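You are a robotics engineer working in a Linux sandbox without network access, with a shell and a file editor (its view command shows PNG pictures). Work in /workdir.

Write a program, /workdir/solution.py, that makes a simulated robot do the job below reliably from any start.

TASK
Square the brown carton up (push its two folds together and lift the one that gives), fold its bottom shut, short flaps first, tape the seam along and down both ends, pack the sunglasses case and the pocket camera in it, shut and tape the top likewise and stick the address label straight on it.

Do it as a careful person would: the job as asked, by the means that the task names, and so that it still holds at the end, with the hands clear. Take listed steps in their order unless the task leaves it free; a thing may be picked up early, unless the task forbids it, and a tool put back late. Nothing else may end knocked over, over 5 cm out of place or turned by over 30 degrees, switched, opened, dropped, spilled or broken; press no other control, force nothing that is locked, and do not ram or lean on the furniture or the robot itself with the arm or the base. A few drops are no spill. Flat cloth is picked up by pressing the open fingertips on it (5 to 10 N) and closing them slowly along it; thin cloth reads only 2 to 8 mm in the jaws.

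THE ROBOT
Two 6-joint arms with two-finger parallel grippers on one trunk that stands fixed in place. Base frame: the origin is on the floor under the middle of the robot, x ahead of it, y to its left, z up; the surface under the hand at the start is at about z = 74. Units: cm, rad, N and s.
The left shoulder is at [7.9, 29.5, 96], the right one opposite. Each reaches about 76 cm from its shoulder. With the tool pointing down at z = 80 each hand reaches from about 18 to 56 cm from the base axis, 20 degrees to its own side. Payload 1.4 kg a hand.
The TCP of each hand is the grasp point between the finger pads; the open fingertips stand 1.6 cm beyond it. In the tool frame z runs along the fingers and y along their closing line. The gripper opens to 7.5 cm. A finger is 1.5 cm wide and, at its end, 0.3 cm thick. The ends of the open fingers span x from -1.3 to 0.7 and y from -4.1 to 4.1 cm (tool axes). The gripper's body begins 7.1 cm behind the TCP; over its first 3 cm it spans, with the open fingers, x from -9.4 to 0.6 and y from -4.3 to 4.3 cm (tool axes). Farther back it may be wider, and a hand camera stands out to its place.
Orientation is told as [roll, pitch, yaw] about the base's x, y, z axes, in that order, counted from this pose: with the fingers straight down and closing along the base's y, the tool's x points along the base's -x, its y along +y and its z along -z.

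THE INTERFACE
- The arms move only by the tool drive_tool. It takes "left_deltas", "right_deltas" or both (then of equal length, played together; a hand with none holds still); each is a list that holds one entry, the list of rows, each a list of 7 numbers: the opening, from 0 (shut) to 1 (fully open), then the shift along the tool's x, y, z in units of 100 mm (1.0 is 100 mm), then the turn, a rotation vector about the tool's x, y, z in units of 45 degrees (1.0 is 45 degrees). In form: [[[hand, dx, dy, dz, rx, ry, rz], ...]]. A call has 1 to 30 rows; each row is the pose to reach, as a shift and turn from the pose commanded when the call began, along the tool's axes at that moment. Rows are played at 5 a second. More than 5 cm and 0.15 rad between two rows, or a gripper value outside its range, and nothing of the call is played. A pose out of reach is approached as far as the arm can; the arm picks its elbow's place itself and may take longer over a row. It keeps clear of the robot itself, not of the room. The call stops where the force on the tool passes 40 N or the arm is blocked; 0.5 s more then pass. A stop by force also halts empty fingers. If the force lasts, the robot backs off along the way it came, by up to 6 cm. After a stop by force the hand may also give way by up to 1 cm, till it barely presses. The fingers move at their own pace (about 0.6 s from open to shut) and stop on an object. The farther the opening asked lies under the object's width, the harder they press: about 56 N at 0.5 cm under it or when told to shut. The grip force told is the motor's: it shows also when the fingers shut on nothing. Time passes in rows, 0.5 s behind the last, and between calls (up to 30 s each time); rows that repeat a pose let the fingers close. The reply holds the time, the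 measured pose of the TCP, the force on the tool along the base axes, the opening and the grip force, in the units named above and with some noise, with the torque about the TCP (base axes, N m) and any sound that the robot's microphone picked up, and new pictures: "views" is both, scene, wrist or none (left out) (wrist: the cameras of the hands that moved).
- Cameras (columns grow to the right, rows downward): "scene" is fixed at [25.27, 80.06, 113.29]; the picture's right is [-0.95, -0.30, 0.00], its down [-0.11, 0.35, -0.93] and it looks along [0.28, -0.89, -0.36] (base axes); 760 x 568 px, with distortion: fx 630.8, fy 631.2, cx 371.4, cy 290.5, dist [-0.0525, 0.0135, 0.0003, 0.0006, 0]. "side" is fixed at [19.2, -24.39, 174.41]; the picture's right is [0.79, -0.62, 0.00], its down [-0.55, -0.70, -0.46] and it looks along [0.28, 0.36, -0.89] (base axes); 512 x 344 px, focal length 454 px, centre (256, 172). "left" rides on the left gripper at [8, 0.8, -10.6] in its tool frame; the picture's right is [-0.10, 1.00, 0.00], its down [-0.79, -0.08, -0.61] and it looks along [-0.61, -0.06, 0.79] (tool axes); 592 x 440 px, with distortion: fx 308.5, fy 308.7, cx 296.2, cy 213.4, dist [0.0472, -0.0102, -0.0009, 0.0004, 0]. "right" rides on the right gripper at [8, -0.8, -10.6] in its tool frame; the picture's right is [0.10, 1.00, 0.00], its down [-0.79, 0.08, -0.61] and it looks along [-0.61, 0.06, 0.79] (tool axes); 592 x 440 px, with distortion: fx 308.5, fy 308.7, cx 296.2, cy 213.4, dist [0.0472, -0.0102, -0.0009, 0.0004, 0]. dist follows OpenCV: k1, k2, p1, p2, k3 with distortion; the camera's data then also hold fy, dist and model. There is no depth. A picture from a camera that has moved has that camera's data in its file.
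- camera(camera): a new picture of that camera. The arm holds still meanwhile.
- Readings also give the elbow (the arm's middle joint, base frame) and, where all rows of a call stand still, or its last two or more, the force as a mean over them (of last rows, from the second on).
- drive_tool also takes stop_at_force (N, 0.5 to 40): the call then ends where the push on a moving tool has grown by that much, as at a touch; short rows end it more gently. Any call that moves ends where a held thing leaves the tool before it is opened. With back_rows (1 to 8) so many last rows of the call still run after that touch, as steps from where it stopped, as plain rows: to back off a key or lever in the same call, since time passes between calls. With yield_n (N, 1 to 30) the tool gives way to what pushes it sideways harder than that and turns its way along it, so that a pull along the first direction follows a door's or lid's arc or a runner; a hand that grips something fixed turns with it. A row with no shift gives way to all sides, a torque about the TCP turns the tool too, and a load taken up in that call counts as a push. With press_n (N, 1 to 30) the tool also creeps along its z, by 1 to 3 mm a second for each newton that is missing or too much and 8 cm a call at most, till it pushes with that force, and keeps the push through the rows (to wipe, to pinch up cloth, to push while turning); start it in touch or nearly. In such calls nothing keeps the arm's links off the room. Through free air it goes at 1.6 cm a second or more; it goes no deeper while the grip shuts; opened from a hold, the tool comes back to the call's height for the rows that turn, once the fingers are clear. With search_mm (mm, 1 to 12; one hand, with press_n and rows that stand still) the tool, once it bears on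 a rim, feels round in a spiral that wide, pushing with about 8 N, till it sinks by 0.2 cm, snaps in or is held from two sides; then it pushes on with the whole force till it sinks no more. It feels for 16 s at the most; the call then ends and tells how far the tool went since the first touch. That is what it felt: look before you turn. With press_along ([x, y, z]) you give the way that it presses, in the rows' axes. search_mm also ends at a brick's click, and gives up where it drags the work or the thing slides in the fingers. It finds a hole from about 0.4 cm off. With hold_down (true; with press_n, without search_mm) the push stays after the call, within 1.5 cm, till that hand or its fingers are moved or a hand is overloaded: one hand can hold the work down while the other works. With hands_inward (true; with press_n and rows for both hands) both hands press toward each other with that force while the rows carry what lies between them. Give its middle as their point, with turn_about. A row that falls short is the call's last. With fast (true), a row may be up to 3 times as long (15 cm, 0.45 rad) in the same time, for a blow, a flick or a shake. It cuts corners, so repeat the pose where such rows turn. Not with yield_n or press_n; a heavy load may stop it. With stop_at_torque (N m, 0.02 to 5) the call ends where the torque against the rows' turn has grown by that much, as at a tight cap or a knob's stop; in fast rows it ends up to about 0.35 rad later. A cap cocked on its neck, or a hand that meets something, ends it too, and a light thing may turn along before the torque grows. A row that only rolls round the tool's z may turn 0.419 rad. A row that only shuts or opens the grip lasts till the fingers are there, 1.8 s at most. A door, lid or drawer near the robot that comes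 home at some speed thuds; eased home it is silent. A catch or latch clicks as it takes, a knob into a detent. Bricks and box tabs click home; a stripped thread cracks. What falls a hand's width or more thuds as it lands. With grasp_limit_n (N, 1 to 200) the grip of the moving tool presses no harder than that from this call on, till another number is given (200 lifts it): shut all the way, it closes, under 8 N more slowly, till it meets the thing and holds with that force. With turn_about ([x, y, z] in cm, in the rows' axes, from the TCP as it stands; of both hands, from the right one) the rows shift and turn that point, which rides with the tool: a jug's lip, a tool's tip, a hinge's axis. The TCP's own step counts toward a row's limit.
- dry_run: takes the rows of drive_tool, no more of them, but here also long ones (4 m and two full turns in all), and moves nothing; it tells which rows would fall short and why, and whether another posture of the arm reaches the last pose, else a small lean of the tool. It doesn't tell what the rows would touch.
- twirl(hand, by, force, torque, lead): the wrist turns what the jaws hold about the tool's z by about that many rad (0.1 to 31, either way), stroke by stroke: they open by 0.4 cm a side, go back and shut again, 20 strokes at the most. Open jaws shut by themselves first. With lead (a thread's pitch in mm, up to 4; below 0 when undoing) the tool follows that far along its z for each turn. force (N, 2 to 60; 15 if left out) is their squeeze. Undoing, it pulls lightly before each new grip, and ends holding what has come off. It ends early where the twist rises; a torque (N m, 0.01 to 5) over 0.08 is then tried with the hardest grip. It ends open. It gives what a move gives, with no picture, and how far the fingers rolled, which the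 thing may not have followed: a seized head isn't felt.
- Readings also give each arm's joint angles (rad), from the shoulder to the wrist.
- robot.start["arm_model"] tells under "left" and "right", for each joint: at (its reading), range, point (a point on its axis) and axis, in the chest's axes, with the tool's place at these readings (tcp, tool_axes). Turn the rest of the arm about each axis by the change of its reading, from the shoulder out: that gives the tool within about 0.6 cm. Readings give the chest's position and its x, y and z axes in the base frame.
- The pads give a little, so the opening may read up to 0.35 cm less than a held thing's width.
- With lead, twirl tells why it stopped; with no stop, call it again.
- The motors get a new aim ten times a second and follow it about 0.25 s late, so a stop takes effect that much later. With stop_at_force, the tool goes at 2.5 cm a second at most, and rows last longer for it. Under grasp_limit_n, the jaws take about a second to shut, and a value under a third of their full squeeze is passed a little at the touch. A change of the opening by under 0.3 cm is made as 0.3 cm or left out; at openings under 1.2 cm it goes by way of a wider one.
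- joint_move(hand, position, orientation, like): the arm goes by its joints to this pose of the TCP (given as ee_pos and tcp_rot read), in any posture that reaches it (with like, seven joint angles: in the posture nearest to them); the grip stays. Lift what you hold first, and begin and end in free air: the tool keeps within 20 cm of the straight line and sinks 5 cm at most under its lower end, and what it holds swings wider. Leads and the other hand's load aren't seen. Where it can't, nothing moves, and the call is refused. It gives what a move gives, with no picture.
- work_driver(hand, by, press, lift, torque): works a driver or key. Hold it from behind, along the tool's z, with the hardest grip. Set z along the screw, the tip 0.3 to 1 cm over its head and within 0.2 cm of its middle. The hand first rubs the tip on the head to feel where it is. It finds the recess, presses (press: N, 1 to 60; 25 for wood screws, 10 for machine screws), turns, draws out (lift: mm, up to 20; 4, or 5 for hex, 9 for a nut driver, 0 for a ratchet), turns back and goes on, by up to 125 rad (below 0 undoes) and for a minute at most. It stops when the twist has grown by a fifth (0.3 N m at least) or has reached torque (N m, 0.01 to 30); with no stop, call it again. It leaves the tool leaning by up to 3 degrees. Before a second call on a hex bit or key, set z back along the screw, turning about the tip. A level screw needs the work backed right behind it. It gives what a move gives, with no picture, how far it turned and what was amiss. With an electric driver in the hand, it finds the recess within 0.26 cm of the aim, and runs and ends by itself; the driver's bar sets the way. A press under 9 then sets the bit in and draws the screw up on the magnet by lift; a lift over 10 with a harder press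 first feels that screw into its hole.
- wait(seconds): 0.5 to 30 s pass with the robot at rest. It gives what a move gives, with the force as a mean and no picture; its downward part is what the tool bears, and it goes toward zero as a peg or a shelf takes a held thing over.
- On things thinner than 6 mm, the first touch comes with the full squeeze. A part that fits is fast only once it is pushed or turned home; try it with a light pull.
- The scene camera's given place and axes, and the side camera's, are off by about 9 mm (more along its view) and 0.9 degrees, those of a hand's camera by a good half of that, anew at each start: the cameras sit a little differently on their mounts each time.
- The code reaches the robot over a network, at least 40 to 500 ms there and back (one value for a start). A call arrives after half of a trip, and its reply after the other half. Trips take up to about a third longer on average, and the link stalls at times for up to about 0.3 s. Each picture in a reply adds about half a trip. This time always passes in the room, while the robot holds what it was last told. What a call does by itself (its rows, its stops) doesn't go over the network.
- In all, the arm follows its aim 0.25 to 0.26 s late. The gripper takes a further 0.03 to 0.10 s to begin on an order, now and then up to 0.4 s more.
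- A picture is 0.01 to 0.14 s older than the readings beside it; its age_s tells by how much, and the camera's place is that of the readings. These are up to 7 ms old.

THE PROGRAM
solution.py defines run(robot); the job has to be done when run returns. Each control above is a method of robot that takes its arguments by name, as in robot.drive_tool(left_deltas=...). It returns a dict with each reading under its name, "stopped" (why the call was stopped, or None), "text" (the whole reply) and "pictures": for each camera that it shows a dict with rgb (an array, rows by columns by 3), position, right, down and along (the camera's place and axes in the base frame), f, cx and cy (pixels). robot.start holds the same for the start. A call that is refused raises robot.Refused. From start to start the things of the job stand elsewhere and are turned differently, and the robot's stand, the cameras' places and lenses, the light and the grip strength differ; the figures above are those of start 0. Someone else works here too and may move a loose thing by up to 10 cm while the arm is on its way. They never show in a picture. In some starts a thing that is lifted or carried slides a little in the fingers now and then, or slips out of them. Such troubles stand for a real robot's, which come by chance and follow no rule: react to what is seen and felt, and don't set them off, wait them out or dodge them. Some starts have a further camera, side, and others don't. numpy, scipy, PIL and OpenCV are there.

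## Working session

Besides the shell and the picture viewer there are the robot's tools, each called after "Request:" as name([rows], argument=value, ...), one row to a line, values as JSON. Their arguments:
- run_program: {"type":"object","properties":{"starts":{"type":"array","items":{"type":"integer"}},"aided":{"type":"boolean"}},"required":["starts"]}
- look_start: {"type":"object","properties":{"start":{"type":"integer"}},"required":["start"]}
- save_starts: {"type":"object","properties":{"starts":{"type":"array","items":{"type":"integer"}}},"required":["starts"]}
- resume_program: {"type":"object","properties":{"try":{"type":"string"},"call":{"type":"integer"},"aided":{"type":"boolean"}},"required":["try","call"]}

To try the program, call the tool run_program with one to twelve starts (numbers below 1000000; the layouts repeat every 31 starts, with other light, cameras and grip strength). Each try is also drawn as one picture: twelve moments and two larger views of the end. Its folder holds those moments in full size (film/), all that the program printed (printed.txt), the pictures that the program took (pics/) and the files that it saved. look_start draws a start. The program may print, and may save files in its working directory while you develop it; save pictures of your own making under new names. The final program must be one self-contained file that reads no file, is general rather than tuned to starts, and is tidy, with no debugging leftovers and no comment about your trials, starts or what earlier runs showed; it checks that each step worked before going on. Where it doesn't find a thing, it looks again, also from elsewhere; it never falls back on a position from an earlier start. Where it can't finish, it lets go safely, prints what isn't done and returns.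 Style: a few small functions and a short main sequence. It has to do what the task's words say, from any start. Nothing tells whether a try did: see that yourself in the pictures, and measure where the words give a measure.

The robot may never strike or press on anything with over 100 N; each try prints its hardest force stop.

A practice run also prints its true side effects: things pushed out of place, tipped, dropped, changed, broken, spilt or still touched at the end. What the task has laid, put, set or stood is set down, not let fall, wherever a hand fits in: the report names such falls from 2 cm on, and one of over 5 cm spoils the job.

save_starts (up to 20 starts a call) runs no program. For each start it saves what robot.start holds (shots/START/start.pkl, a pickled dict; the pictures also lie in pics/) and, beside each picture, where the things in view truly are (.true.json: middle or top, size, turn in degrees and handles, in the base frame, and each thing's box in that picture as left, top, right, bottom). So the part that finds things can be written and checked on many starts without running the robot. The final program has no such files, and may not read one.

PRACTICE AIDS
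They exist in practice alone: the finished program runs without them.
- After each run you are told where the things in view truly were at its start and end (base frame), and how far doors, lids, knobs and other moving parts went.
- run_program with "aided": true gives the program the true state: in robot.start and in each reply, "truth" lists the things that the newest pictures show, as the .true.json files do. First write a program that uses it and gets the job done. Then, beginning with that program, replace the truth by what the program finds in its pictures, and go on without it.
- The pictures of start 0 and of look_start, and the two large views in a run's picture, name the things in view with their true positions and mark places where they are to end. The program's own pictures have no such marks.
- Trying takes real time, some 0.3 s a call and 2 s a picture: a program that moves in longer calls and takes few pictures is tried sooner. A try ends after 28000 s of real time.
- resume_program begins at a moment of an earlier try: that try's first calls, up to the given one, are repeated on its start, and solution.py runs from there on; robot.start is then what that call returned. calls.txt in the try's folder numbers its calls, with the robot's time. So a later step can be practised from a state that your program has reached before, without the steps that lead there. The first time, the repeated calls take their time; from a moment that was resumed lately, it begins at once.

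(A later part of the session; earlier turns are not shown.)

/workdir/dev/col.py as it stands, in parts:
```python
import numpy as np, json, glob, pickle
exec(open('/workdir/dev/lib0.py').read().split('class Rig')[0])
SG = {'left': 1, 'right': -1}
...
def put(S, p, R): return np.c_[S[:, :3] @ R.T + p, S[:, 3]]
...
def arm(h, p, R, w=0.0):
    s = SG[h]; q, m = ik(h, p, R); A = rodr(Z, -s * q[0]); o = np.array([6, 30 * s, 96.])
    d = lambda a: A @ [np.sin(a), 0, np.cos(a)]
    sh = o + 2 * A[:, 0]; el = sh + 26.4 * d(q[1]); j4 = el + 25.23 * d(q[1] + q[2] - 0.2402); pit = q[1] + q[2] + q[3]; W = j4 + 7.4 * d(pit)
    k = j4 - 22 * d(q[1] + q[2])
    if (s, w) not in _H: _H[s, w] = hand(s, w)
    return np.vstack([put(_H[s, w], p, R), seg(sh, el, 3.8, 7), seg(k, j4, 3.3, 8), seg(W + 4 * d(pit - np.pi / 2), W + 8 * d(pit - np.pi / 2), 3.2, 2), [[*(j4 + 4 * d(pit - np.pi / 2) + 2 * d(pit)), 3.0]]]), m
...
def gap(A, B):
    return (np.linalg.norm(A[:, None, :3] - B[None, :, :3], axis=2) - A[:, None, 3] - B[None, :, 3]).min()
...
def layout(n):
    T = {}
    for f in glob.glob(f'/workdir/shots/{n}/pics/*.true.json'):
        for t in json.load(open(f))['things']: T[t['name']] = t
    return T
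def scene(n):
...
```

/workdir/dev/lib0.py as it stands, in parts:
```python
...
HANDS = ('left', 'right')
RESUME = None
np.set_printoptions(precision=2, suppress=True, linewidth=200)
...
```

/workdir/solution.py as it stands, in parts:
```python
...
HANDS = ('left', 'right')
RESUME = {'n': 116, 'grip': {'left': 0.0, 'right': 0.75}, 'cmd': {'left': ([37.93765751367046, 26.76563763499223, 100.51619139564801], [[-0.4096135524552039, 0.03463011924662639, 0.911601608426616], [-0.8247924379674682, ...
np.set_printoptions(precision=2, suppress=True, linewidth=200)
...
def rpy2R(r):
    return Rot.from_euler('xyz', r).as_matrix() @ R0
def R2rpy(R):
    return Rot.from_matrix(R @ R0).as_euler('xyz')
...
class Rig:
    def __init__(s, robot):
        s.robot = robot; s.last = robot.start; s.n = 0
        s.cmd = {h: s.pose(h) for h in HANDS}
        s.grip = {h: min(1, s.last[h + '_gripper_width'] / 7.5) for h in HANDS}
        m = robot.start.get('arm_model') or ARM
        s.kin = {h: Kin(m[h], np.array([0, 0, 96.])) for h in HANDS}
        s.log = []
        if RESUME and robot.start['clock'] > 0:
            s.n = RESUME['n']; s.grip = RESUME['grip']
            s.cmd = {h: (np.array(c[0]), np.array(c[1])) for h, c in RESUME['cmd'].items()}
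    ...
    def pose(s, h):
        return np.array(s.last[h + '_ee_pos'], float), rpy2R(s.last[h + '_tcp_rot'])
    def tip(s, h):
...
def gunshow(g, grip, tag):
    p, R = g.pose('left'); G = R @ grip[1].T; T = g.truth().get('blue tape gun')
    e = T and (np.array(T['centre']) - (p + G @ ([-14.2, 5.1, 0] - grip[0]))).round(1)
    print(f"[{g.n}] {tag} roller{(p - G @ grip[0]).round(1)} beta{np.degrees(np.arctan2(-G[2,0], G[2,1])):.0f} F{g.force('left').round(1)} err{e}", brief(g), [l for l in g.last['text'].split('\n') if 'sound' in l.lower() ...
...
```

```bash
mkdir -p /workdir/src; cd /workdir/src; cat > a_core.py <<'E'
"""Make up the brown carton, pack it, tape it shut and label it.

Units are cm, degrees and N, in the robot's base frame.
"""
import itertools
from typing import NamedTuple

import cv2
import numpy as np
from scipy.spatial.transform import Rotation

X, Y, Z = np.eye(3)
ZERO = np.zeros(3)
TABLE = 74.0


class Trouble(Exception):
    """A step did not work and could not be put right."""


# ---------------------------------------------------------------- geometry

def vec(*parts):
    return np.array(parts, float)


def norm(v):
    return float(np.linalg.norm(v))


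def unit(v):
    return np.asarray(v, float) / norm(v)


def cosd(angle):
    return np.cos(np.radians(angle))


def sind(angle):
    return np.sin(np.radians(angle))


def wrap(angle, period=360):
    return (angle + period / 2) % period - period / 2


def heading(v):
    return float(np.degrees(np.arctan2(v[1], v[0])))


def turn(axis, angle):
    x, y, z = axis
    K = np.array([[0, -z, y], [z, 0, -x], [-y, x, 0]])
    return np.eye(3) + sind(angle) * K + (1 - cosd(angle)) * K @ K


def rotvec(R):
    return Rotation.from_matrix(R).as_rotvec()


def matrix(rotation_vector):
    return Rotation.from_rotvec(rotation_vector).as_matrix()


class Frame(NamedTuple):
    """Where a thing is: a point of it and its axes."""
    p: np.ndarray
    R: np.ndarray

    def at(self, x=0.0, y=0.0, z=0.0):
        return self.p + self.R @ vec(x, y, z)

    def local(self, points):
        return (points - self.p) @ self.R

    def moved(self, x=0.0, y=0.0, z=0.0):
        return Frame(self.at(x, y, z), self.R)

    @property
    def yaw(self):
        return heading(self.R[:, 0])


def level(x, y, z, yaw):
    return Frame(vec(x, y, z), turn(Z, yaw))


# ---------------------------------------------------------------- the arms

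DOWN = np.diag([-1.0, 1.0, -1.0])
FINGERTIP, WRIST = vec(0, 0, 1.6), vec(-4.4, 0, -16.6)
UPPER_ARM, FOREARM, WRIST_LINK = 26.4, 25.23, 7.4
JOINT_LOW, JOINT_HIGH = vec(-140, -88, -20, -74.2, -88, -118), vec(140, 118, 161, 101.8, 88, 118)
JOINT_STIFFNESS = vec(140, 140, 140, 17.5, 17.5, 17.5)    # N cm per degree
WIDE = 7.5


class Way(NamedTuple):
    """A pose for a hand's working point, with the jaws' opening and the force to push with."""
    p: np.ndarray
    R: np.ndarray
    grip: float = None
    push: np.ndarray = ZERO

    def shifted(self, by):
        return self._replace(p=self.p + by)

    def jaws(self, grip):
        return self._replace(grip=grip)

    def pushing(self, push):
        return self._replace(push=push)


def tool(azimuth, lean, roll=0.0):
    """Tool axes with the fingers leaning from straight down to point toward an azimuth."""
    return turn(Z, azimuth) @ turn(Y, -lean) @ turn(Z, roll) @ DOWN


def shoulder(side):
    return vec(6, 30 * side, 96)


def arm_joints(side, tcp, R):
    """Joint angles for a pose, and by about how many degrees it lies within the arm's range."""
    wrist = tcp + R @ WRIST - shoulder(side)
    swing = heading(wrist)
    M = turn(Z, -swing) @ R @ DOWN
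    pitch, roll = heading((M[2, 2], M[0, 2])), heading((M[1, 1], M[1, 0]))
    lean = -np.degrees(np.arcsin(np.clip(M[1, 2], -1, 1)))
    out, up = norm(wrist[:2]) - 2 + WRIST_LINK * sind(pitch), wrist[2] + WRIST_LINK * cosd(pitch)
    span = np.hypot(out, up)
    elbow = np.degrees(np.arccos(np.clip((span ** 2 - UPPER_ARM ** 2 - FOREARM ** 2) / (2 * UPPER_ARM * FOREARM), -1, 1)))
    lift = heading((up, out)) - heading((UPPER_ARM + FOREARM * cosd(elbow), FOREARM * sind(elbow)))
    q = vec(swing, lift, elbow, pitch + 180 - lift - elbow, lean, roll)
    return q, min((q - JOINT_LOW).min(), (JOINT_HIGH - q).min(), 4 * (UPPER_ARM + FOREARM - span))


def arm_chain(side, q):
    """The pose for joint angles, with a point on each joint's axis and the axes."""
    A = turn(Z, q[0])
    points = [shoulder(side), shoulder(side) + 2 * A[:, 0]]
    for length, slope in zip((UPPER_ARM, FOREARM, WRIST_LINK), np.cumsum(q[1:4])):
        points.append(points[-1] + length * A @ turn(Y, slope)[:, 2])
    B = A @ turn(Y, q[1:4].sum() - 180)
    C = B @ turn(X, q[4])
    R = C @ turn(Z, q[5]) @ DOWN
    axes = [Z, A[:, 1], A[:, 1], A[:, 1], B[:, 0], C[:, 2]]
    return points[-1] - R @ WRIST, R, np.array(points + points[-1:]), np.array(axes)


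def beads(start, end, radius, count):
    return np.column_stack([np.linspace(start, end, count), np.full(count, radius)])


def hand_beads(side, opening):
    """Balls (x, y, z, radius in tool axes) that fill the gripper, its camera and the wrist."""
    parts = [beads((-4.4, 0, -10), (-4.4, 0, -19), 3.0, 4), beads((1, 0, -10), (8, 0, -11), 1.0, 4),
             [(8.4, 0.8 * side, -11.2, 1.8)], beads((-8, 0, -7.2), (-0.8, 0, -7.2), 1.4, 4)]
    for s in (-1, 1):
        plate, finger = s * max(3.1, opening / 2 + 1.3), s * (opening / 2 + 0.2)
        parts += [beads((-8, plate, -7.2), (-0.8, plate, -7.2), 1.4, 4),
                  beads((-0.3, finger, 0), (-0.5, finger + 0.5 * s, -5), 0.6, 4),
                  beads((-1.9, finger, 0), (-8.4, finger + 0.5 * s, -5.5), 0.6, 6)]
    return np.vstack(parts)


def clearance(balls, blocks):
    """The least distance from balls to blocks, each a frame and its half sizes."""
    least = np.inf
    for frame, half in blocks:
        d = np.abs(frame.local(balls[:, :3])) - half
        least = min(least, (np.linalg.norm(d.clip(0), axis=1) + d.max(1).clip(None, 0) - balls[:, 3]).min())
    return least


class Hand:
    """One arm: what it reads, what it was last told, and the point of it that does the work."""

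    def __init__(self, rig, name, side):
        self.rig, self.name, self.side = rig, name, side
        self.point, self.load, self.load_at = FINGERTIP, 0.0, ZERO
        self.way = Way(ZERO, DOWN, WIDE)
        self.read(rig.robot.start)
        self.resync()

    def read(self, reply):
        self.tcp = np.array(reply[self.name + "_ee_pos"], float)
        self.R = Rotation.from_euler("xyz", reply[self.name + "_tcp_rot"]).as_matrix() @ DOWN
        self.opening = reply[self.name + "_gripper_width"]

    @property
    def p(self):
        return self.tcp + self.R @ self.point

    def resync(self):
        """After a stop the robot counts from where the hand is."""
        self.sent, self.bias = (self.tcp, self.R), ZERO
        self.way = Way(self.p, self.R, self.way.grip)

    def work_with(self, point=FINGERTIP, load=0.0, load_at=ZERO):
        """From now on ways are for this point (tool axes), and the arm bears this load."""
        self.way = self.way.shifted(self.way.R @ (point - self.point))
        self.point, self.load, self.load_at = point, load, load_at

    def joints(self, way):
        return arm_joints(self.side, way.p - way.R @ self.point, way.R)

    def balls(self, way):
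        balls = hand_beads(self.side, way.grip or 0.0)
        return np.column_stack([(balls[:, :3] - self.point) @ way.R.T + way.p, balls[:, 3]])

    def ease(self, ways, blocks=()):
        """1 if the ways are well in reach and clear of the blocks, under 0 if they are not at all."""
        return min(1.0, *(min(self.joints(w)[1] / 10, clearance(self.balls(w), blocks)) for w in ways))

    def command(self, way):
        """The pose to ask for, so that the soft joints come to rest at the way and push as it says."""
        q = self.joints(way)[0]
        tcp, R, points, axes = arm_chain(self.side, q)
        torque = np.cross(axes, tcp + R @ self.point - points) @ way.push
        torque += np.cross(axes, tcp + R @ self.load_at - points) @ Z * self.load
        bent, bent_R = arm_chain(self.side, q + torque / JOINT_STIFFNESS)[:2]
        return way.p - way.R @ self.point + bent - tcp + self.bias, bent_R @ R.T @ way.R

    def between(self, a, b, share, by_joints):
        if by_joints:
            tcp, R = arm_chain(self.side, (1 - share) * self.joints(a)[0] + share * self.joints(b)[0])[:2]
            return Way(tcp + R @ self.point, R, b.grip)
        R = a.R @ matrix(share * rotvec(a.R.T @ b.R))
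        return Way(a.p + share * (b.p - a.p), R, b.grip, a.push + share * (b.push - a.push))

    def rows_needed(self, a, b, step, by_joints):
        poses = [self.command(self.between(a, b, share, by_joints)) for share in np.linspace(0, 1, 5)]
        rates = [max(norm(p - p0) / step, norm(rotvec(R0.T @ R)) / 0.13) for (p0, R0), (p, R) in zip(poses, poses[1:])]
        return max(1, int(np.ceil(4 * max(rates))))

    def miss(self):
        """By how much the hand is off its way, leaving out the direction it pushes in."""
        miss = self.way.p - self.p
        if self.way.push.any():
            miss = miss - unit(self.way.push) * (miss @ unit(self.way.push))
        return miss

    def move(self, *ways, **options):
        return self.rig.move({self: list(ways)}, **options)

    def settle(self, way, **options):
        return self.rig.settle({self: way}, **options)

    def set_jaws(self, grip, **options):
        return self.move(self.way.jaws(grip), hold=2, **options)


class Rig:
    """Both arms, moved along ways."""

    def __init__(self, robot):
        self.robot, self.heard = robot, ""
        self.left, self.right = self.hands = Hand(self, "left", 1), Hand(self, "right", -1)

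    def call(self, name, **arguments):
        reply = getattr(self.robot, name)(**arguments)
        self.heard += f" {reply.get('heard') or ''}"
        if "left_ee_pos" in reply:
            for hand in self.hands:
                hand.read(reply)
        return reply

    def move(self, plans, step=3.5, hold=0, steer=0.0, by_joints=False, **options):
        """Play each hand's ways together. With steer, that share of the miss is made up for from then on."""
        plans = {hand: [ways] if isinstance(ways, Way) else ways for hand, ways in plans.items()}
        rows = {hand: [] for hand in plans}
        for k in range(max(map(len, plans.values()))):
            goals = {hand: ways[min(k, len(ways) - 1)] for hand, ways in plans.items()}
            goals = {hand: way.jaws(hand.way.grip) if way.grip is None else way for hand, way in goals.items()}
            count = max(hand.rows_needed(hand.way, goal, step, by_joints) for hand, goal in goals.items())
            for hand, goal in goals.items():
                rows[hand] += [hand.between(hand.way, goal, (i + 1) / count, by_joints) for i in range(count)]
                hand.way = goal
        went = self.play({hand: ways + ways[-1:] * hold for hand, ways in rows.items()}, options)
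        for hand in plans:
            hand.bias = np.clip(hand.bias + steer * hand.miss(), -3, 3)
        return went

    def play(self, rows, options):
        rows = {hand: self.within_limits(hand, ways) for hand, ways in rows.items()}
        length = max(map(len, rows.values()))
        for first in range(0, length, 30):
            deltas = {}
            for hand, poses in rows.items():
                part = (poses + poses[-1:] * length)[first:min(first + 30, length)]
                p0, R0 = hand.sent
                deltas[hand.name + "_deltas"] = [[[float(grip / WIDE), *(R0.T @ (p - p0) / 10).tolist(),
                                                   *(rotvec(R0.T @ R) * 4 / np.pi).tolist()] for p, R, grip in part]]
                hand.sent = part[-1][:2]
            reply = self.call("drive_tool", **deltas, **options)
            if reply["stopped"] or "out of reach" in reply["text"]:
                for hand in rows:
                    hand.resync()
                return False
        return True

    @staticmethod
    def within_limits(hand, ways):
        """The poses to send for these ways, with more put in where a step would be too long."""
        poses, (p0, R0) = [], hand.sent
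        for way in ways:
            p, R = hand.command(way)
            swing = rotvec(R0.T @ R)
            count = int(max(norm(p - p0) / 4.8, norm(swing) / 0.145)) + 1
            poses += [(p0 + (p - p0) * i / count, R0 @ matrix(swing * i / count), way.grip) for i in range(1, count + 1)]
            p0, R0 = p, R
        return poses

    def settle(self, goals, within=0.2, tries=3, **options):
        """Go to the ways and correct until the readings agree with them."""
        for _ in range(tries):
            if not self.move(goals, hold=1, steer=0.8, **options):
                return False
            if all(norm(hand.miss()) < within for hand in goals):
                break
        return True

    def travel(self, plans):
        """A long way through free air."""
        for hand in plans:
            hand.bias = ZERO
        if not self.move(plans, by_joints=True):
            raise Trouble("an arm was stopped on its way")


def easiest(options, ease):
    """The first of the options that is easy enough, or else the easiest."""
    best, best_ease = None, -np.inf
    for option in options:
        value = ease(*option)
        if value > best_ease:
            best, best_ease = option, value
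        if value >= 1:
            break
    return best

E
cat > c_steps.py <<'E'

# ---------------------------------------------------------------- making up the carton

def rest_way(hand):
    """Where a hand waits, clear of the work and with its camera on it."""
    azimuth = -45 * hand.side
    return Way(shoulder(hand.side) + turn(Z, azimuth) @ vec(24, 0, 11), tool(azimuth, 30), WIDE)


def rise(hand, height):
    """The hand's way raised to a height, drawn in toward the shoulder as far as its reach needs."""
    way = hand.way.pushing(ZERO)
    way = way.shifted(max(0, height - way.p[2]) * Z)
    inward = unit((shoulder(hand.side) - way.p) * (1, 1, 0))
    lean_out = np.cross(Z, inward)
    options = [(way._replace(R=turn(lean_out, angle) @ way.R),) for angle in range(0, 50, 5)]
    return easiest(options, lambda w: hand.ease([w]))[0]


def above(hand, way, height):
    saved, hand.way = hand.way, way
    high = rise(hand, height)
    hand.way = saved
    return high


def withdraw(job, *hands, height=103):
    job.rig.move({hand: rise(hand, height) for hand in hands})
    job.rig.travel({hand: rest_way(hand) for hand in hands})


def approach(job, goals, height=103):
    """Bring hands over their goals and down to them."""
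    job.rig.travel({hand: above(hand, way, height) for hand, way in goals.items()})
    job.rig.move(goals, hold=1, steer=0.8)


def fold_way(job, hand, flat, side_lean):
    """The closed fingertips on the table at this hand's fold of the flat carton."""
    fold = LONG / 2 if hand.side > 0 else -LONG / 2 - SHORT

    def way(x, out):
        return Way(flat.at(x, fold), flat.R @ turn(Y, -out) @ turn(X, -hand.side * side_lean) @ DOWN, 0)

    def ease(x, out):
        ways = [way(x, out), way(x, out).shifted(hand.side * flat.R[:, 1])]
        return min(hand.ease(ways, job.blocks()), hand.ease([way(x, out).shifted(flat.R @ vec(0, 2, 14))]))
    return way(*easiest([(x, out) for out in (0, 10, 20, 30, 40, 50) for x in (-1, -3.5, 2)], ease))


def push_folds(job, flat, height):
    """Push the folds together, the right fingertip at a height over the table, and lift that fold."""
    rig, left, right = job.rig, job.rig.left, job.rig.right
    across = flat.R[:, 1]
    ways = {left: fold_way(job, left, flat, 20), right: fold_way(job, right, flat, 18)}
    beside = {hand: way.shifted(0.9 * hand.side * across) for hand, way in ways.items()}
    approach(job, {hand: way.shifted(2.5 * Z) for hand, way in beside.items()}, 92)
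    rig.move({hand: way.shifted(-0.8 * Z) for hand, way in beside.items()}, step=1, hold=2)
    ways = {hand: way.shifted((hand.p[2] - TABLE) * Z) for hand, way in ways.items()}
    ways[right] = ways[right].shifted(height * Z)
    right.settle(ways[right].shifted(-0.9 * across), within=0.08, tries=4, step=1)
    rig.move({left: ways[left].shifted(-0.8 * across).pushing(-2 * Z), right: ways[right].shifted(0.8 * across)}, step=0.3, hold=2)
    job.note("touch", ways[right].p[2])
    low, fold = ways[left]._replace(p=left.p), ways[right]._replace(p=right.p)

    def lifted(shift, force, slide=0.0):
        top = fold.shifted(flat.R @ shift - slide * across)
        line = unit(top.p - low.p + slide * across)
        return {left: low.shifted(-slide * across).pushing(force * line * (1, 1, 0) - 2 * Z), right: top.pushing(-force * line)}
    for lift, force in ((0, 7), (2.5, 8), (2.5, 13), (2.5, 17)):
        rig.move(lifted(lift * Z, force), step=0.4, hold=1)
        job.note("push", force, norm(left.p - right.p) - norm(low.p - fold.p))
    for angle, force, slide in ((18, 13, 0), (26, 11, 0), (35, 8, 0), (50, 6, 3), (70, 4, 7), (85, 3, 11)):
        rig.move(lifted(vec(0, 13.3 - 13.3 * cosd(angle), 13.3 * sind(angle) - 0.5), force, slide), step=0.7)
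        job.note("arc", angle, norm(left.p - right.p) - norm(low.p - fold.p))
    return True


def crease_walls(job, flat):
    """Bend the opened walls past square, so that they spring back to it."""
    rig, left, right = job.rig, job.rig.left, job.rig.right
    tube = flat.moved(y=flat.local(left.p)[1] - LONG / 2 - 0.3)
    x = tube.local(right.p)[0]
    foot = Way(left.way.p, turn(flat.R[:, 0], -30) @ left.way.R, 0, flat.R @ vec(0, -3, -2))
    R = turn(flat.R[:, 0], 12) @ right.way.R

    def wall(angle, force):
        slope = turn(X, -angle)
        return Way(tube.at(x, -LONG / 2, BOARD) + tube.R @ slope @ vec(0, -12.5, -0.4), R, 0, force * tube.R @ slope @ Z)
    left.move(foot)
    for angle in (100, 112, 125, 135):
        right.move(wall(angle, 4), step=1, hold=1, steer=0.5)
        job.note("crease", angle)
    right.move(wall(138, 6), hold=10)
    job.note("crease", 138)
    rig.move({right: [wall(120, 0), wall(100, 0), wall(80, 0).shifted(tube.R @ vec(0, -1.5, 2))],
              left: [foot, foot, foot.pushing(ZERO).shifted(tube.R @ vec(0, 3, 1))]}, step=1.5)
    left.move(left.way.shifted(tube.R @ vec(0, 2, 14)))
    withdraw(job, left, right)
    return tube


def square_up(job):
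    flat = job.find_flat()
    push_folds(job, flat, 0.65)
    job.carton = crease_walls(job, flat)


def flap_grip(spot, lean, along=0.0, tilt=90.0):
    """The far long flap of an upright carton (tilt 90), or the upper one of a lying carton (0), in the jaws."""
    R = spot.R @ turn(Y, tilt - 90)
    return Way(spot.p + R @ vec(SHORT / 2 + BOARD / 2, along, HIGH / 2 + FLAP - 3), R @ tool(90, lean))


def stand_up(job, foot):
    """Take the lying carton by its upper flap and stand it on the work spot. foot: its lower end's length."""
    hand, tube = job.rig.right, job.find_lying()
    middle = tube.moved(z=SHORT / 2 + BOARD)

    def path(lean, along, first):
        ways = [flap_grip(middle, lean, along, 0)._replace(R=flap_grip(middle, lean, along, first).R)]
        for tilt in np.linspace(first, 90, 5):
            share = (tilt - first) / (90 - first)
            x, y, _ = tube.p + share * (job.spot - tube.p)
            z = TABLE + (HIGH / 2 + foot) * sind(tilt) + (SHORT / 2 + BOARD) * cosd(tilt) + 2 * min(1, 4 * share)
            ways.append(flap_grip(level(x, y, z, (1 - share) * tube.yaw), lean, along, tilt))
        ways[1] = ways[1]._replace(p=ways[0].p + 3.5 * Z)
        return [ways[0].shifted(-5 * ways[0].R[:, 2])] + ways
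    options = [(lean, along, first) for first in (15, 25, 35) for lean in (40, 30, 50, 20) for along in (0, -3)]
    before, start, lifted, *ways = path(*easiest(options, lambda *option: hand.ease(path(*option))))
    approach(job, {hand: before.jaws(5.5)})
    hand.move(start, step=2, hold=1)
    job.note("at flap")
    hand.move(start.jaws(1.8), lifted.jaws(0), step=1, hold=3, grasp_limit_n=25)
    job.note("pinched")
    hand.move(*ways, step=2.5, hold=1, steer=0.8)
    job.note("upright")
    hand.move(ways[-1].shifted(-2.3 * Z), step=1, hold=1)
    hand.set_jaws(3)
    hand.move(hand.way.shifted(-5 * hand.way.R[:, 2]))
    withdraw(job, hand)
    job.carton = level(*job.spot[:2], TABLE + foot + HIGH, 0)


def bend_short_flap(job, end):
    """Pinch a short flap and bend it in between the long ones, which keeps the carton square."""
    box = job.find_upright()

    def way(angle, reach, lean, out):
        hinge = box.at(0, end * LONG / 2)
        return Way(hinge + box.R @ turn(X, end * angle) @ vec(-1.5, 0, reach), box.R @ turn(X, end * lean) @ tool(0, out))

    def path(out):
        return [way(*w, out) for w in ((0, 10, 22), (0, 4.5, 15), (12, 4.5, 15), (30, 4.5, 30), (45, 4.5, 45), (62, 4.5, 62), (35, 4.5, 35), (33, 11, 33))]
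    hands = job.rig.hands[::-end]
    hand, out = easiest([(hand, out) for out in (28, 20, 36, 10) for hand in hands], lambda hand, out: hand.ease(path(out)))
    over, down, pinch, *bend, back, free = path(out)
    approach(job, {hand: over.jaws(4.5)})
    hand.move(down, step=2, hold=1)
    hand.move(pinch.jaws(0), hold=3, grasp_limit_n=20)
    job.note("pinched", hand.name, out)
    hand.move(*bend, hold=1)
    job.note("bent")
    hand.move(back)
    hand.set_jaws(3)
    hand.move(free)
    withdraw(job, hand)


def on_flap(hinge, inward, angle, reach, force, gap=0.6):
    """The point on the outer face of a flap that is folded by an angle, and a push against it there."""
    along, outward = cosd(angle) * Z + sind(angle) * inward, sind(angle) * Z - cosd(angle) * inward
    return hinge + reach * along + gap * outward, -force * outward


def fold_short_flaps(job):
    for end in (1, -1):
        bend_short_flap(job, end)
    rig, box = job.rig, job.find_upright()

    def ways(angle, reach, force, gap=0.6, lean=None):
        plans = {}
        for hand in rig.hands:
            p, push = on_flap(box.at(0, hand.side * LONG / 2), -hand.side * box.R[:, 1], angle, reach, force, gap)
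            plans[hand] = Way(p, box.R @ tool(-90 * hand.side, lean or 48 - angle / 10), 4.5, push)
        return plans
    approach(job, ways(10, 5.5, 0, 3.5))
    for angle, reach in ((20, 5.5), (40, 5.5), (60, 5.2), (80, 5), (100, 4.8), (115, 4.8), (130, 4.8), (140, 4.8)):
        rig.move(ways(angle, reach, 2.5 + angle / 50), step=1, steer=0.3)
        job.note("short", angle)
    rig.move(ways(140, 4.8, 9), step=0.8, hold=4)
    job.note("pressed")
    for plans in (ways(100, 4.8, 0, lean=34), ways(45, 4.8, 0, 2, 34), ways(10, 9, 0, 2, 34)):
        rig.move(plans, step=1.5)
    withdraw(job, *rig.hands)


def turn_for_taping(job):
    """Drag the carton round by a long flap until the seam runs between the two arms."""
    hand, box = job.rig.right, job.find_upright()
    goal = level(*job.tape_spot[:2], box.p[2], TAPING_YAW)

    def path(lean):
        start, end = (flap_grip(frame.moved(z=-HIGH / 2), lean, -2) for frame in (box, goal))
        return [start.shifted(5 * Z), start, end.shifted(0.2 * Z), end.shifted(5 * Z)]
    over, start, end, free = path(*easiest([(35,), (45,), (55,)], lambda lean: hand.ease(path(lean))))
    approach(job, {hand: over.jaws(5)})
    hand.move(start, step=2, hold=1)
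    hand.set_jaws(0, grasp_limit_n=20)
    hand.move(end, step=2, hold=1)
    hand.set_jaws(3.5)
    hand.move(free)
    withdraw(job, hand)
    job.carton = goal


def fold_long_flaps(job):
    rig, box = job.rig, job.find_upright()
    axes = {rig.left: box.R @ tool(0, 50), rig.right: box.R @ tool(130, 50)}

    def ways(angle, reach, force, gap=0.6):
        plans = {}
        for hand in rig.hands:
            hinge = box.at(-hand.side * SHORT / 2, hand.side * np.interp(angle, (40, 75), (0, 2.5)), BOARD / 2)
            p, push = on_flap(hinge, hand.side * box.R[:, 0], angle, reach, force, gap)
            plans[hand] = Way(p, axes[hand], 0, push)
        return plans
    approach(job, ways(0, 5.7, 0, 3.5))
    for angle in (5, 20, 35, 50, 65, 80, 90):
        rig.move(ways(angle, 5.7, min(8, 3 + angle / 8)), step=1, steer=0.6)
        job.note("long", angle)
    rig.move(ways(92, 5.7, 12), step=0.8, hold=4)
    job.note("pressed")
    for plans in (ways(70, 5.7, 2), ways(50, 6, 0, 1), ways(40, 8, 0, 3)):
        rig.move(plans, step=1.5)
    withdraw(job, *rig.hands)

E
cat > b_things.py <<'E'

# ---------------------------------------------------------------- the things

LONG, SHORT, HIGH, FLAP, BOARD = 20.0, 14.0, 10.1, 7.0, 0.35    # the carton
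TAPING_YAW = -42.0

E
cat > ../dev/harness.py <<'E'

# ======== dev harness
import builtins, pickle, base64, traceback
np.set_printoptions(precision=1, suppress=True, linewidth=250)
RESUME = None
QUIET = ()
def print(*a, **k):
    s = ' '.join(' '.join(f'{x:.2f}'.rstrip('0').rstrip('.') if isinstance(x, float) else str(x) for x in a).split()).replace('[ ', '[')
    with open('out.txt', 'a') as f: builtins.print(s, file=f)
def enc(o):
    if isinstance(o, tuple) and hasattr(o, '_fields'): return ('@', type(o).__name__, [enc(x) for x in o])
    if isinstance(o, dict): return {k: enc(v) for k, v in o.items()}
    if isinstance(o, (list, tuple)): return type(o)(enc(x) for x in o)
    return o
def dec(o):
    if isinstance(o, tuple) and len(o) == 3 and isinstance(o[0], str) and o[0] == '@': return globals()[o[1]](*[dec(x) for x in o[2]])
    if isinstance(o, dict): return {k: dec(v) for k, v in o.items()}
    if isinstance(o, (list, tuple)): return type(o)(dec(x) for x in o)
    return o
_call = Rig.call
def call(self, name, **kw):
    r = _call(self, name, **kw); self.n += 1
    self.T.update({t['name']: t for t in r.get('truth') or []}); self.fresh = {t['name'] for t in r.get('truth') or []}
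    if r.get('stopped') or 'out of reach' in r['text']: print(f'[{self.n}] STOP', r.get('stopped'), [l[:150] for l in r['text'].split('\n') if 'out of reach' in l])
    if r.get('heard') and r['heard'] != 'rip': print(f'[{self.n}] heard', r['heard'])
    if 'left_ee_pos' in r: self.last = r
    if not MOCK:
        with open('replies.pkl', 'ab') as f: pickle.dump((self.n, {k: v for k, v in r.items() if k != 'pictures'}), f)
        job = self.job
        with open('state.pkl', 'ab') as f: pickle.dump((self.n, enc(dict(T=self.T, hands=[{k: v for k, v in vars(h).items() if k != 'rig'} for h in self.hands], job={k: v for k, v in vars(job).items() if k not in ('rig', 'pictures')}))), f)
    return r
Rig.call = call; Rig.n = 0; Rig.T = {}; MOCK = False
def brief(T):
    c = T.get('brown carton'); o = []
    if c: o.append(f"C{c['centre']}y{c['yaw']:.0f}t{c['tilt']}".replace(' ', ''))
    for n, t in sorted(T.items()):
        if 'now' in t and abs(t['now']) > 0.5 and n.split()[2:] not in (['back', 'wall'], ['right', 'wall']): o.append(''.join(w[0] for w in n.split()[2:]) + f"={t['now']:.0f}")
    return ' '.join(o)
def note(self, tag, *a):
    g = self.rig
    if MOCK or tag in QUIET: return
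    print(f'[{g.n}]', tag, *a, *[f"{h.name[0].upper()}{h.p}e{h.way.p - h.p}" + (f'w{h.opening}' if h.way.grip == 0 and h.opening > 0.05 else '') for h in g.hands if norm(h.way.p - rest_way(h).p) > 1], brief(g.T))
def wall(T, k): return np.array(T['brown carton' + k]['centre'])
class TrueJob:
    note = note
    def __init__(s, robot):
        s.rig = Rig(robot); s.rig.job = s; s.rig.T = {t['name']: t for t in robot.start.get('truth') or []}
        if RESUME:
            s.rig.n, st = pickle.loads(base64.b64decode(RESUME)); st = dec(st); s.rig.T = {**st['T'], **s.rig.T}; vars(s).update(st['job'])
            for h, d in zip(s.rig.hands, st['hands']): vars(h).update(d)
    def thing(s, k, z=TABLE, turn_by=90):
        t = s.rig.T[k]; return level(*t['centre'][:2], z, t['yaw'] + turn_by)
    def survey(s):
        s.rig.travel({h: rise(h, 103) for h in s.rig.hands}); s.rig.travel({h: rest_way(h) for h in s.rig.hands})
        for c in ('left', 'right', 'scene', 'side'): s.rig.call('camera', camera=c)
        s.gun = s.gun_home = s.thing('blue tape gun', 78.1, 0); s.case = s.thing('sunglasses case', 77.1); s.camera = s.thing('pocket camera', 76.9); s.label = s.thing('address label', 82.7)
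        s.tray = s.case.moved(4.5, 0, -2.5); s.edge = EDGES[LAYOUT(s)]; s.packed = []
        s.spot, s.tape_spot = s.free_spot(0), s.free_spot(TAPING_YAW); print('spots', s.spot, s.tape_spot)
    def free_spot(s, yaw):
        x = max(36, s.edge + (8.5 if yaw == 0 else 10.5))
        for y in np.arange(0, 20, 0.5):
            b = level(x, y, TABLE + 0.6, yaw); pts = np.array([[*b.at(i * 7.3, j * 10.3), 0] for i in np.linspace(-1, 1, 7) for j in np.linspace(-1, 1, 9)])
            if clearance(pts, [(s.tray, vec(16.5, 8.5, 0.6))]) > 2.5: break
        return vec(x, y, TABLE)
    def blocks(s):
        B = [(s.tray, vec(16.5, 8.5, 0.6)), (s.label.moved(1.4, 0, -3.8), vec(7.2, 6, 3.8))]
        if 'case' not in s.packed: B.append((s.case, vec(2.6, 7, 1.9)))
        if 'camera' not in s.packed: B.append((s.camera, vec(2.8, 4.8, 1.7)))
        if s.gun is not None: B += [(s.gun.moved(4.1, 1), vec(4.8, 4.8, 2.9)), (s.gun.moved(-9.3, -1.7), vec(6, 1.1, 1.7)), (s.gun.moved(11, -3.5), vec(4.3, 2.8, 2.9))]
        return B
    def find_flat(s):
        T = s.rig.T
        if 'brown carton' in T: return s.thing('brown carton')
        w = T['brown carton back wall']; return level(*w['centre'][:2], TABLE, heading(-np.array(w['axis']))).moved(y=14)
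    def find_lying(s):
        if MOCK: return s.carton
        T = s.rig.T; c = (wall(T, '') + wall(T, ' back wall')) / 2
        return level(*c[:2], TABLE, wrap(T['brown carton']['yaw'] + 90, 180))
    def find_upright(s):
        if MOCK: return s.carton
        T = s.rig.T; a, b = wall(T, ' left wall'), wall(T, ' right wall'); c = (a + b) / 2
        return level(*c[:2], c[2] + HIGH / 2, wrap(heading(a - b) - 90, 180))
EDGES = dict(enumerate([29.3, 24, 22, 24, 29.3, 26, 28, 30, 35, 28, 34.3, 29.3, 28.3, 30, 29.3, 24, 27, 29, 29.5, 22, 26, 29.8, 18, 30.5, 23, 23, 24, 26, 26, 17.5, 30]))
def LAYOUT(job):
    c = job.case.p[:2]; return int(np.argmin([norm(c - k) for k in CASES]))
def run(robot):
    job = TrueJob(robot)
    try: experiment(job)
    except Exception: print(traceback.format_exc()[-700:])
def step(job, f, *a):
    f(job, *a); job.note('== ' + f.__name__)
E
cd ../dev; python3 - <<'E' >> harness.py
from col import *
print('CASES =', [layout(n)['sunglasses case']['centre'][:2] for n in range(31)])
E
cat > mk <<'E'
#!/usr/bin/env python3
# mk exp.py [run_prefix call]  -> solution.py (dev build)
import sys,glob,pickle,base64
s=''.join(open(f).read() for f in sorted(glob.glob('/workdir/src/*.py')))+open('/workdir/dev/harness.py').read()
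if len(sys.argv)>2:
    f=open(sorted(glob.glob(f'/workdir/runs/{sys.argv[2]}*'))[-1]+'/state.pkl','rb')
    while True:
        st=pickle.load(f)
        if st[0]==int(sys.argv[3]): break
    s=s.replace('RESUME = None','RESUME = '+repr(base64.b64encode(pickle.dumps(st)).decode()))
open('/workdir/solution.py','w').write(s+open('/workdir/dev/'+sys.argv[1]).read())
E
cat > mock <<'E'
#!/usr/bin/env python3
# mock [layouts]: plays solution.py on an ideal robot; reports the worst reach margin and gaps per step
import sys,os,pickle,builtins,glob,json,inspect
import numpy as np
sys.path.insert(0,'/workdir/dev'); import col
os.makedirs('/workdir/tmp/dry',exist_ok=True); os.chdir('/workdir/tmp/dry')
M={}; exec(compile(open('/workdir/solution.py').read(),'sol','exec'),M); M['MOCK']=True; M['RESUME']=None; M['print']=lambda *a,**k: print(*a) if 'Traceback' in str(a[0]) or 'File' in str(a[0]) else None
Z=M['Z']; vec=M['vec']; Frame=M['Frame']
class Mock:
    def __init__(s,n):
        s.start=pickle.load(open(f'/workdir/shots/{n}/start.pkl','rb')); S=col.scene(n); T=S['T']
        if 'blue tape gun' not in T:
            p=S['c']+S['Q']@[0,10,0]; T['blue tape gun']={'name':'blue tape gun','centre':[S['c'][0]+3,p[1]+abs(S['Q'][1,0])*12+11,78.1],'yaw':0}
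        s.start['truth']=list(T.values()); s.r={k:v for k,v in s.start.items() if k!='truth'}; s.worst={}; s.S=S; s.calls=0; s.rows=0
        s.c={h:(np.array(s.r[h+'_ee_pos']),col.rpy2R(s.r[h+'_tcp_rot']),7.5) for h in col.HANDS}
    def low(s,kind,v,lim):
        if v<lim:
            st=[f for f in inspect.stack(0) if f.filename=='sol' and 'job' in f.frame.f_locals and f.function not in('call','approach','withdraw','step','run','experiment')]
            k=(st[0].function if st else '-',kind); 
            if v<s.worst.get(k,(99,))[0]: s.worst[k]=(round(float(v),1),st[0].lineno if st else 0)
    def drive_tool(s,**kw):
        s.calls+=1; job=inspect.stack(0)[2].frame.f_locals['self'].job; rig=job.rig
        rows={h:kw[h+'_deltas'][0] for h in col.HANDS if h+'_deltas' in kw}; c0=dict(s.c); n=len(next(iter(rows.values()))); s.rows+=n+3
        for i in range(n):
            for h,rr in rows.items():
                p0,R0,_=c0[h]; s.c[h]=(p0+R0@np.array(rr[i][1:4])*10,R0@M['matrix'](np.array(rr[i][4:])*np.pi/4),round(rr[i][0]*7.5))
            if i%2 and i<n-1: continue
            A={}
            for h,H in zip(col.HANDS,rig.hands):
                A[h],m=col.arm(h,*s.c[h])
                if h in rows:
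                    s.low(h[0]+'.reach',M['arm_joints'](H.side,*s.c[h][:2])[1],3)
                    if not H.way.push.any():
                        B=A[h]
                        if h=='left' and H.load>3: B=np.vstack([B,col.put(col.GUN,s.c[h][0]+s.c[h][1]@H.point,s.c[h][1]@M['GUN_AXES'])]); A[h]=B
                        B=B[np.linalg.norm(B[:,:3]-s.c[h][0],axis=1)>3+s.c[h][2]/3]
                        if hasattr(job,'tray'): s.low(h[0]+'.things',M['clearance'](B,job.blocks()),0)
                        s.low(h[0]+'.room',M['clearance'](B,[(Frame(vec(0,0,77),np.eye(3)),vec(16,60,10))]) if 0 else min((B[:,2]-B[:,3]).min()-74,M['clearance'](B[B[:,0]>0][:60] if 0 else B[np.linalg.norm(B[:,:3]-s.c[h][0],axis=1)<26],[(Frame(vec(0,0,77),np.eye(3)),vec(16,60,10)),(Frame(vec(max(62,s.S['c'][0]+17)+6.3,s.S['c'][1]-7,87),M['turn'](M['Y'],25)),vec(0.3,24,15))])),0.5)
            if len(rows)==2 or not any(H.way.push.any() for H in rig.hands) or 1:
                if not all(H.way.push.any() for H in rig.hands): s.low('arms',col.gap(A['left'],A['right']),1)
        for h,H in zip(col.HANDS,rig.hands):
            s.r[h+'_ee_pos']=list(H.way.p-H.way.R@H.point); s.r[h+'_tcp_rot']=list(col.R2rpy(H.way.R)); s.r[h+'_gripper_width']=H.way.grip
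        s.r.update(stopped=None,text='',pictures={}); return dict(s.r)
    def wait(s,**kw): return dict(s.r,stopped=None,text='')
    def camera(s,camera): return dict(stopped=None,text='',pictures={camera:None})
W={}
for n in ([int(a) for a in sys.argv[1:]] or range(31)):
    m=Mock(n); M['run'](m)
    for k,v in m.worst.items(): W.setdefault(k,[]).append((v[0],n,v[1]))
print('calls',m.calls,'seconds',m.rows/5)
for k,v in W.items(): v.sort(); print(*k,len(v),' '.join(f'{n}:{x}@{l}' for x,n,l in v[:5]))
E
chmod +x mk mock
cat > x1.py <<'E'
def experiment(job):
    job.survey()
    step(job, square_up); step(job, stand_up, FLAP); step(job, fold_short_flaps); step(job, turn_for_taping); step(job, fold_long_flaps)
E
./mk x1.py; time ./mock
```

```text
calls 97 seconds 156.2
push_folds l.things 13 8:-1.9@407 14:-1.8@407 30:-1.0@407 0:-0.8@407 3:-0.8@407
crease_walls l.room 31 6:-4.5@445 13:-0.4@445 22:-0.4@445 8:-0.3@445 2:-0.2@445
stand_up arms 7 8:-3.5@480 3:-1.8@480 26:-0.9@480 22:-0.5@480 5:-0.4@480
bend_short_flap arms 25 26:-4.1@508 12:-3.8@508 17:-2.7@508 5:-1.8@507 0:-1.6@508
stand_up r.room 6 22:-2.1@481 19:-1.1@480 24:-0.7@480 26:-0.7@480 3:-0.4@480
push_folds l.room 1 6:-1.5@407
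push_folds r.things 7 28:-0.9@407 18:-0.7@407 14:-0.6@407 17:-0.5@407 10:-0.4@407
push_folds l.reach 1 8:2.3@406
crease_walls l.things 1 8:-2.0@445
crease_walls l.reach 1 8:-24.7@447
stand_up r.reach 1 8:2.9@485
turn_for_taping r.reach 1 8:2.1@556
fold_long_flaps r.reach 1 8:-1.0@577
push_folds r.room 3 13:-1.4@407 17:-1.4@407 25:-1.4@407
real	0m38.257s
user	0m37.996s
sys	0m0.278s
```

```bash
cd /workdir/dev
python3 - <<'E'
s=open('../src/c_steps.py').read()
a=s.index('def rest_way'); b=s.index('def fold_way')
s=s[:a]+'''def rest_way(hand, swing=-40):
    """Where a hand waits: swung in, with its camera on the work, or swung out of the other's way."""
    azimuth = swing * hand.side
    return Way(shoulder(hand.side) + turn(Z, azimuth) @ vec(24, 0, 11), tool(azimuth, 30), WIDE)


def resting(hand):
    return norm(hand.way.p - rest_way(hand).p) < 1


def above(hand, way, height):
    """A way raised to a height, and leaning outward as far as the arm's reach needs there."""
    way = way.shifted(max(0, height - way.p[2]) * Z).pushing(ZERO)
    axis = np.cross(unit((way.p - shoulder(hand.side)) * (1, 1, 0)), Z)
    options = [(way._replace(R=turn(axis, angle) @ way.R),) for angle in range(0, 70, 5)]
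    return easiest(options, lambda raised: hand.ease([raised]))[0]


def withdraw(job, *hands, height=103):
    job.rig.move({hand: above(hand, hand.way, height) for hand in hands})
    job.rig.travel({hand: rest_way(hand) for hand in job.rig.hands if hand in hands or hand.aside})
    for hand in job.rig.hands:
        hand.aside = False


def approach(job, goals, height=103):
    """Bring hands over their goals and down to them, a resting hand making room."""
    plans = {hand: above(hand, way, height) for hand, way in goals.items()}
    for hand in job.rig.hands:
        hand.aside = hand not in goals and (hand.aside or resting(hand))
        if hand.aside:
            plans[hand] = rest_way(hand, 15)
    job.rig.travel(plans)
    job.rig.move(goals, hold=1, steer=0.8)


'''+s[b:]
open('../src/c_steps.py','w').write(s)
s=open('../src/a_core.py').read()
s=s.replace("self.way = Way(ZERO, DOWN, WIDE)\n","self.way, self.aside = Way(ZERO, DOWN, WIDE), False\n")
open('../src/a_core.py','w').write(s)
s=open('harness.py').read()
s=s.replace("if norm(h.way.p - rest_way(h).p) > 1]","if not (resting(h) or h.aside)]")
open('harness.py','w').write(s)
E
./mk x1.py; ./mock 15 8 26
```

```text
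Traceback (most recent call last):
  File "sol", line 676, in run
  File "sol", line 682, in experiment
  File "sol", line 642, in survey
NameError: name 'rise' is not defined

Traceback (most recent call last):
  File "sol", line 676, in run
  File "sol", line 682, in experiment
  File "sol", line 642, in survey
NameError: name 'rise' is not defined

Traceback (most recent call last):
  File "sol", line 676, in run
  File "sol", line 682, in experiment
  File "sol", line 642, in survey
NameError: name 'rise' is not defined

calls 0 seconds 0.0
```

Request:
run_program(starts=[15], aided=true)

```text
start 15: the program ran to its end; ended at 0 s after 0 calls; force stops 0; side effects: none; picture: runs/037_start15/film.png
truly, at the start (base frame, cm): brown carton middle [42.8, 9.9, 74.2], turned -93.0 degrees; sunglasses case middle [49.8, -32.9, 77.1], turned -105.0 degrees; brown carton inside top [38.3, 10.2, 81.3], turned -93.0 degrees; pocket camera middle [41.8, -30.8, 76.9], turned -105.0 degrees; address label middle [61.2, -35.8, 82.7], turned -105.0 degrees; brown carton left bottom flap middle [34.7, 13.3, 74.8], turned to 0.0 degrees (shut 90.0, open 0.0); brown carton front bottom flap middle [34.1, 10.4, 74.2], turned to 0.0 degrees (shut 90.0, open 0.0); brown carton left wall middle [42.9, 12.9, 74.8], turned to 2.0 degrees (shut 90.0, open 0.0); brown carton back bottom flap middle [33.5, -3.6, 75.1], turned to 0.0 degrees (shut 90.0, open 0.0); brown carton back wall middle [42.1, -4.0, 75.1], turned to 178.0 degrees (shut 90.0, open 0.0); brown carton right bottom flap middle [33.7, -6.6, 74.4], turned to -0.0 degrees (shut 90.0, open 0.0); brown carton left top flap middle [51.2, 12.5, 74.8], turned to 0.0 degrees (shut 90.0, open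 0.0); brown carton right wall middle [41.9, -7.1, 74.4], turned to 2.0 degrees (shut 90.0, open 0.0); brown carton front top flap middle [51.4, 9.5, 74.2], turned to 0.0 degrees (shut 90.0, open 0.0); brown carton back top flap middle [50.7, -4.5, 75.1], turned to 0.0 degrees (shut 90.0, open 0.0); blue tape gun middle [45.5, 31.2, 78.1], turned 4.0 degrees
truly, at the end (base frame, cm): brown carton middle [42.8, 9.9, 74.2], turned -93.0 degrees; sunglasses case middle [49.8, -32.9, 77.1], turned -105.0 degrees; brown carton inside top [38.3, 10.2, 81.3], turned -93.0 degrees; pocket camera middle [41.8, -30.8, 76.9], turned -105.0 degrees; address label middle [61.2, -35.8, 82.7], turned -105.0 degrees; brown carton left bottom flap middle [34.7, 13.3, 74.8], turned to 0.0 degrees (shut 90.0, open 0.0); brown carton front bottom flap middle [34.1, 10.4, 74.2], turned to 0.0 degrees (shut 90.0, open 0.0); brown carton left wall middle [42.9, 12.9, 74.8], turned to 2.0 degrees (shut 90.0, open 0.0); brown carton back bottom flap middle [33.5, -3.6, 75.1], turned to 0.0 degrees (shut 90.0, open 0.0); brown carton back wall middle [42.1, -4.0, 75.1], turned to 178.0 degrees (shut 90.0, open 0.0); brown carton right bottom flap middle [33.7, -6.6, 74.4], turned to -0.0 degrees (shut 90.0, open 0.0); brown carton left top flap middle [51.2, 12.5, 74.8], turned to 0.0 degrees (shut 90.0, open 0.0); brown carton right wall middle [41.9, -7.1, 74.4], turned to 2.0 degrees (shut 90.0, open 0.0); brown carton front top flap middle [51.4, 9.5, 74.2], turned to 0.0 degrees (shut 90.0, open 0.0); brown carton back top flap middle [50.7, -4.5, 75.1], turned to 0.0 degrees (shut 90.0, open 0.0); blue tape gun middle [45.5, 31.2, 78.1], turned 4.0 degrees
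truly, parts that move: brown carton left bottom flap turns from 90 (shut) to 0 (open) degrees: 0 at the start, 0 to 0 on the way, 0 at the end; brown carton front bottom flap turns from 90 (shut) to 0 (open) degrees: 0 at the start, 0 to 0 on the way, 0 at the end; brown carton left wall turns from 90 (shut) to 0 (open) degrees: 2 at the start, 2 to 2 on the way, 2 at the end; brown carton back bottom flap turns from 90 (shut) to 0 (open) degrees: 0 at the start, 0 to 0 on the way, 0 at the end; brown carton back wall turns from 90 (shut) to 0 (open) degrees: 178 at the start, 178 to 178 on the way, 178 at the end; brown carton right bottom flap turns from 90 (shut) to 0 (open) degrees: -0 at the start, -0 to -0 on the way, -0 at the end; brown carton left top flap turns from 90 (shut) to 0 (open) degrees: 0 at the start, 0 to 0 on the way, 0 at the end; brown carton right wall turns from 90 (shut) to 0 (open) degrees: 2 at the start, 2 to 2 on the way, 2 at the end
```

```bash
cd /workdir; dev/o
```

```text
/workdir/runs/037_start15
Traceback (most recent call last): File "solution.py", line 676, in run try: experiment(job) ~~~~~~~~~~^^^^^ File "solution.py", line 682, in experiment job.survey() ~~~~~~~~~~^^ File "solution.py", line 642, in survey s.rig.travel({h: rise(h, 103) for h in s.rig.hands}); s.rig.travel({h: rest_way(h) for h in s.rig.hands}) ^^^^ NameError: name 'rise' is not defined
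```

```bash
cd /workdir/dev; sed -i 's/rise(h, 103)/above(h, h.way, 103)/' harness.py; ./mk x1.py; ./mock 15 8 26
```

```text
calls 97 seconds 156.8
push_folds l.things 2 8:-1.9@409 15:-0.5@409
crease_walls l.room 3 8:-0.3@447 15:0.3@447 26:0.3@447
stand_up r.room 2 26:-0.7@482 15:-0.0@482
push_folds l.reach 1 8:2.3@408
crease_walls l.things 1 8:-2.0@447
crease_walls l.reach 1 8:-24.7@449
stand_up r.reach 1 8:2.9@487
turn_for_taping r.reach 1 8:2.1@558
fold_long_flaps r.reach 1 8:-1.0@579
```

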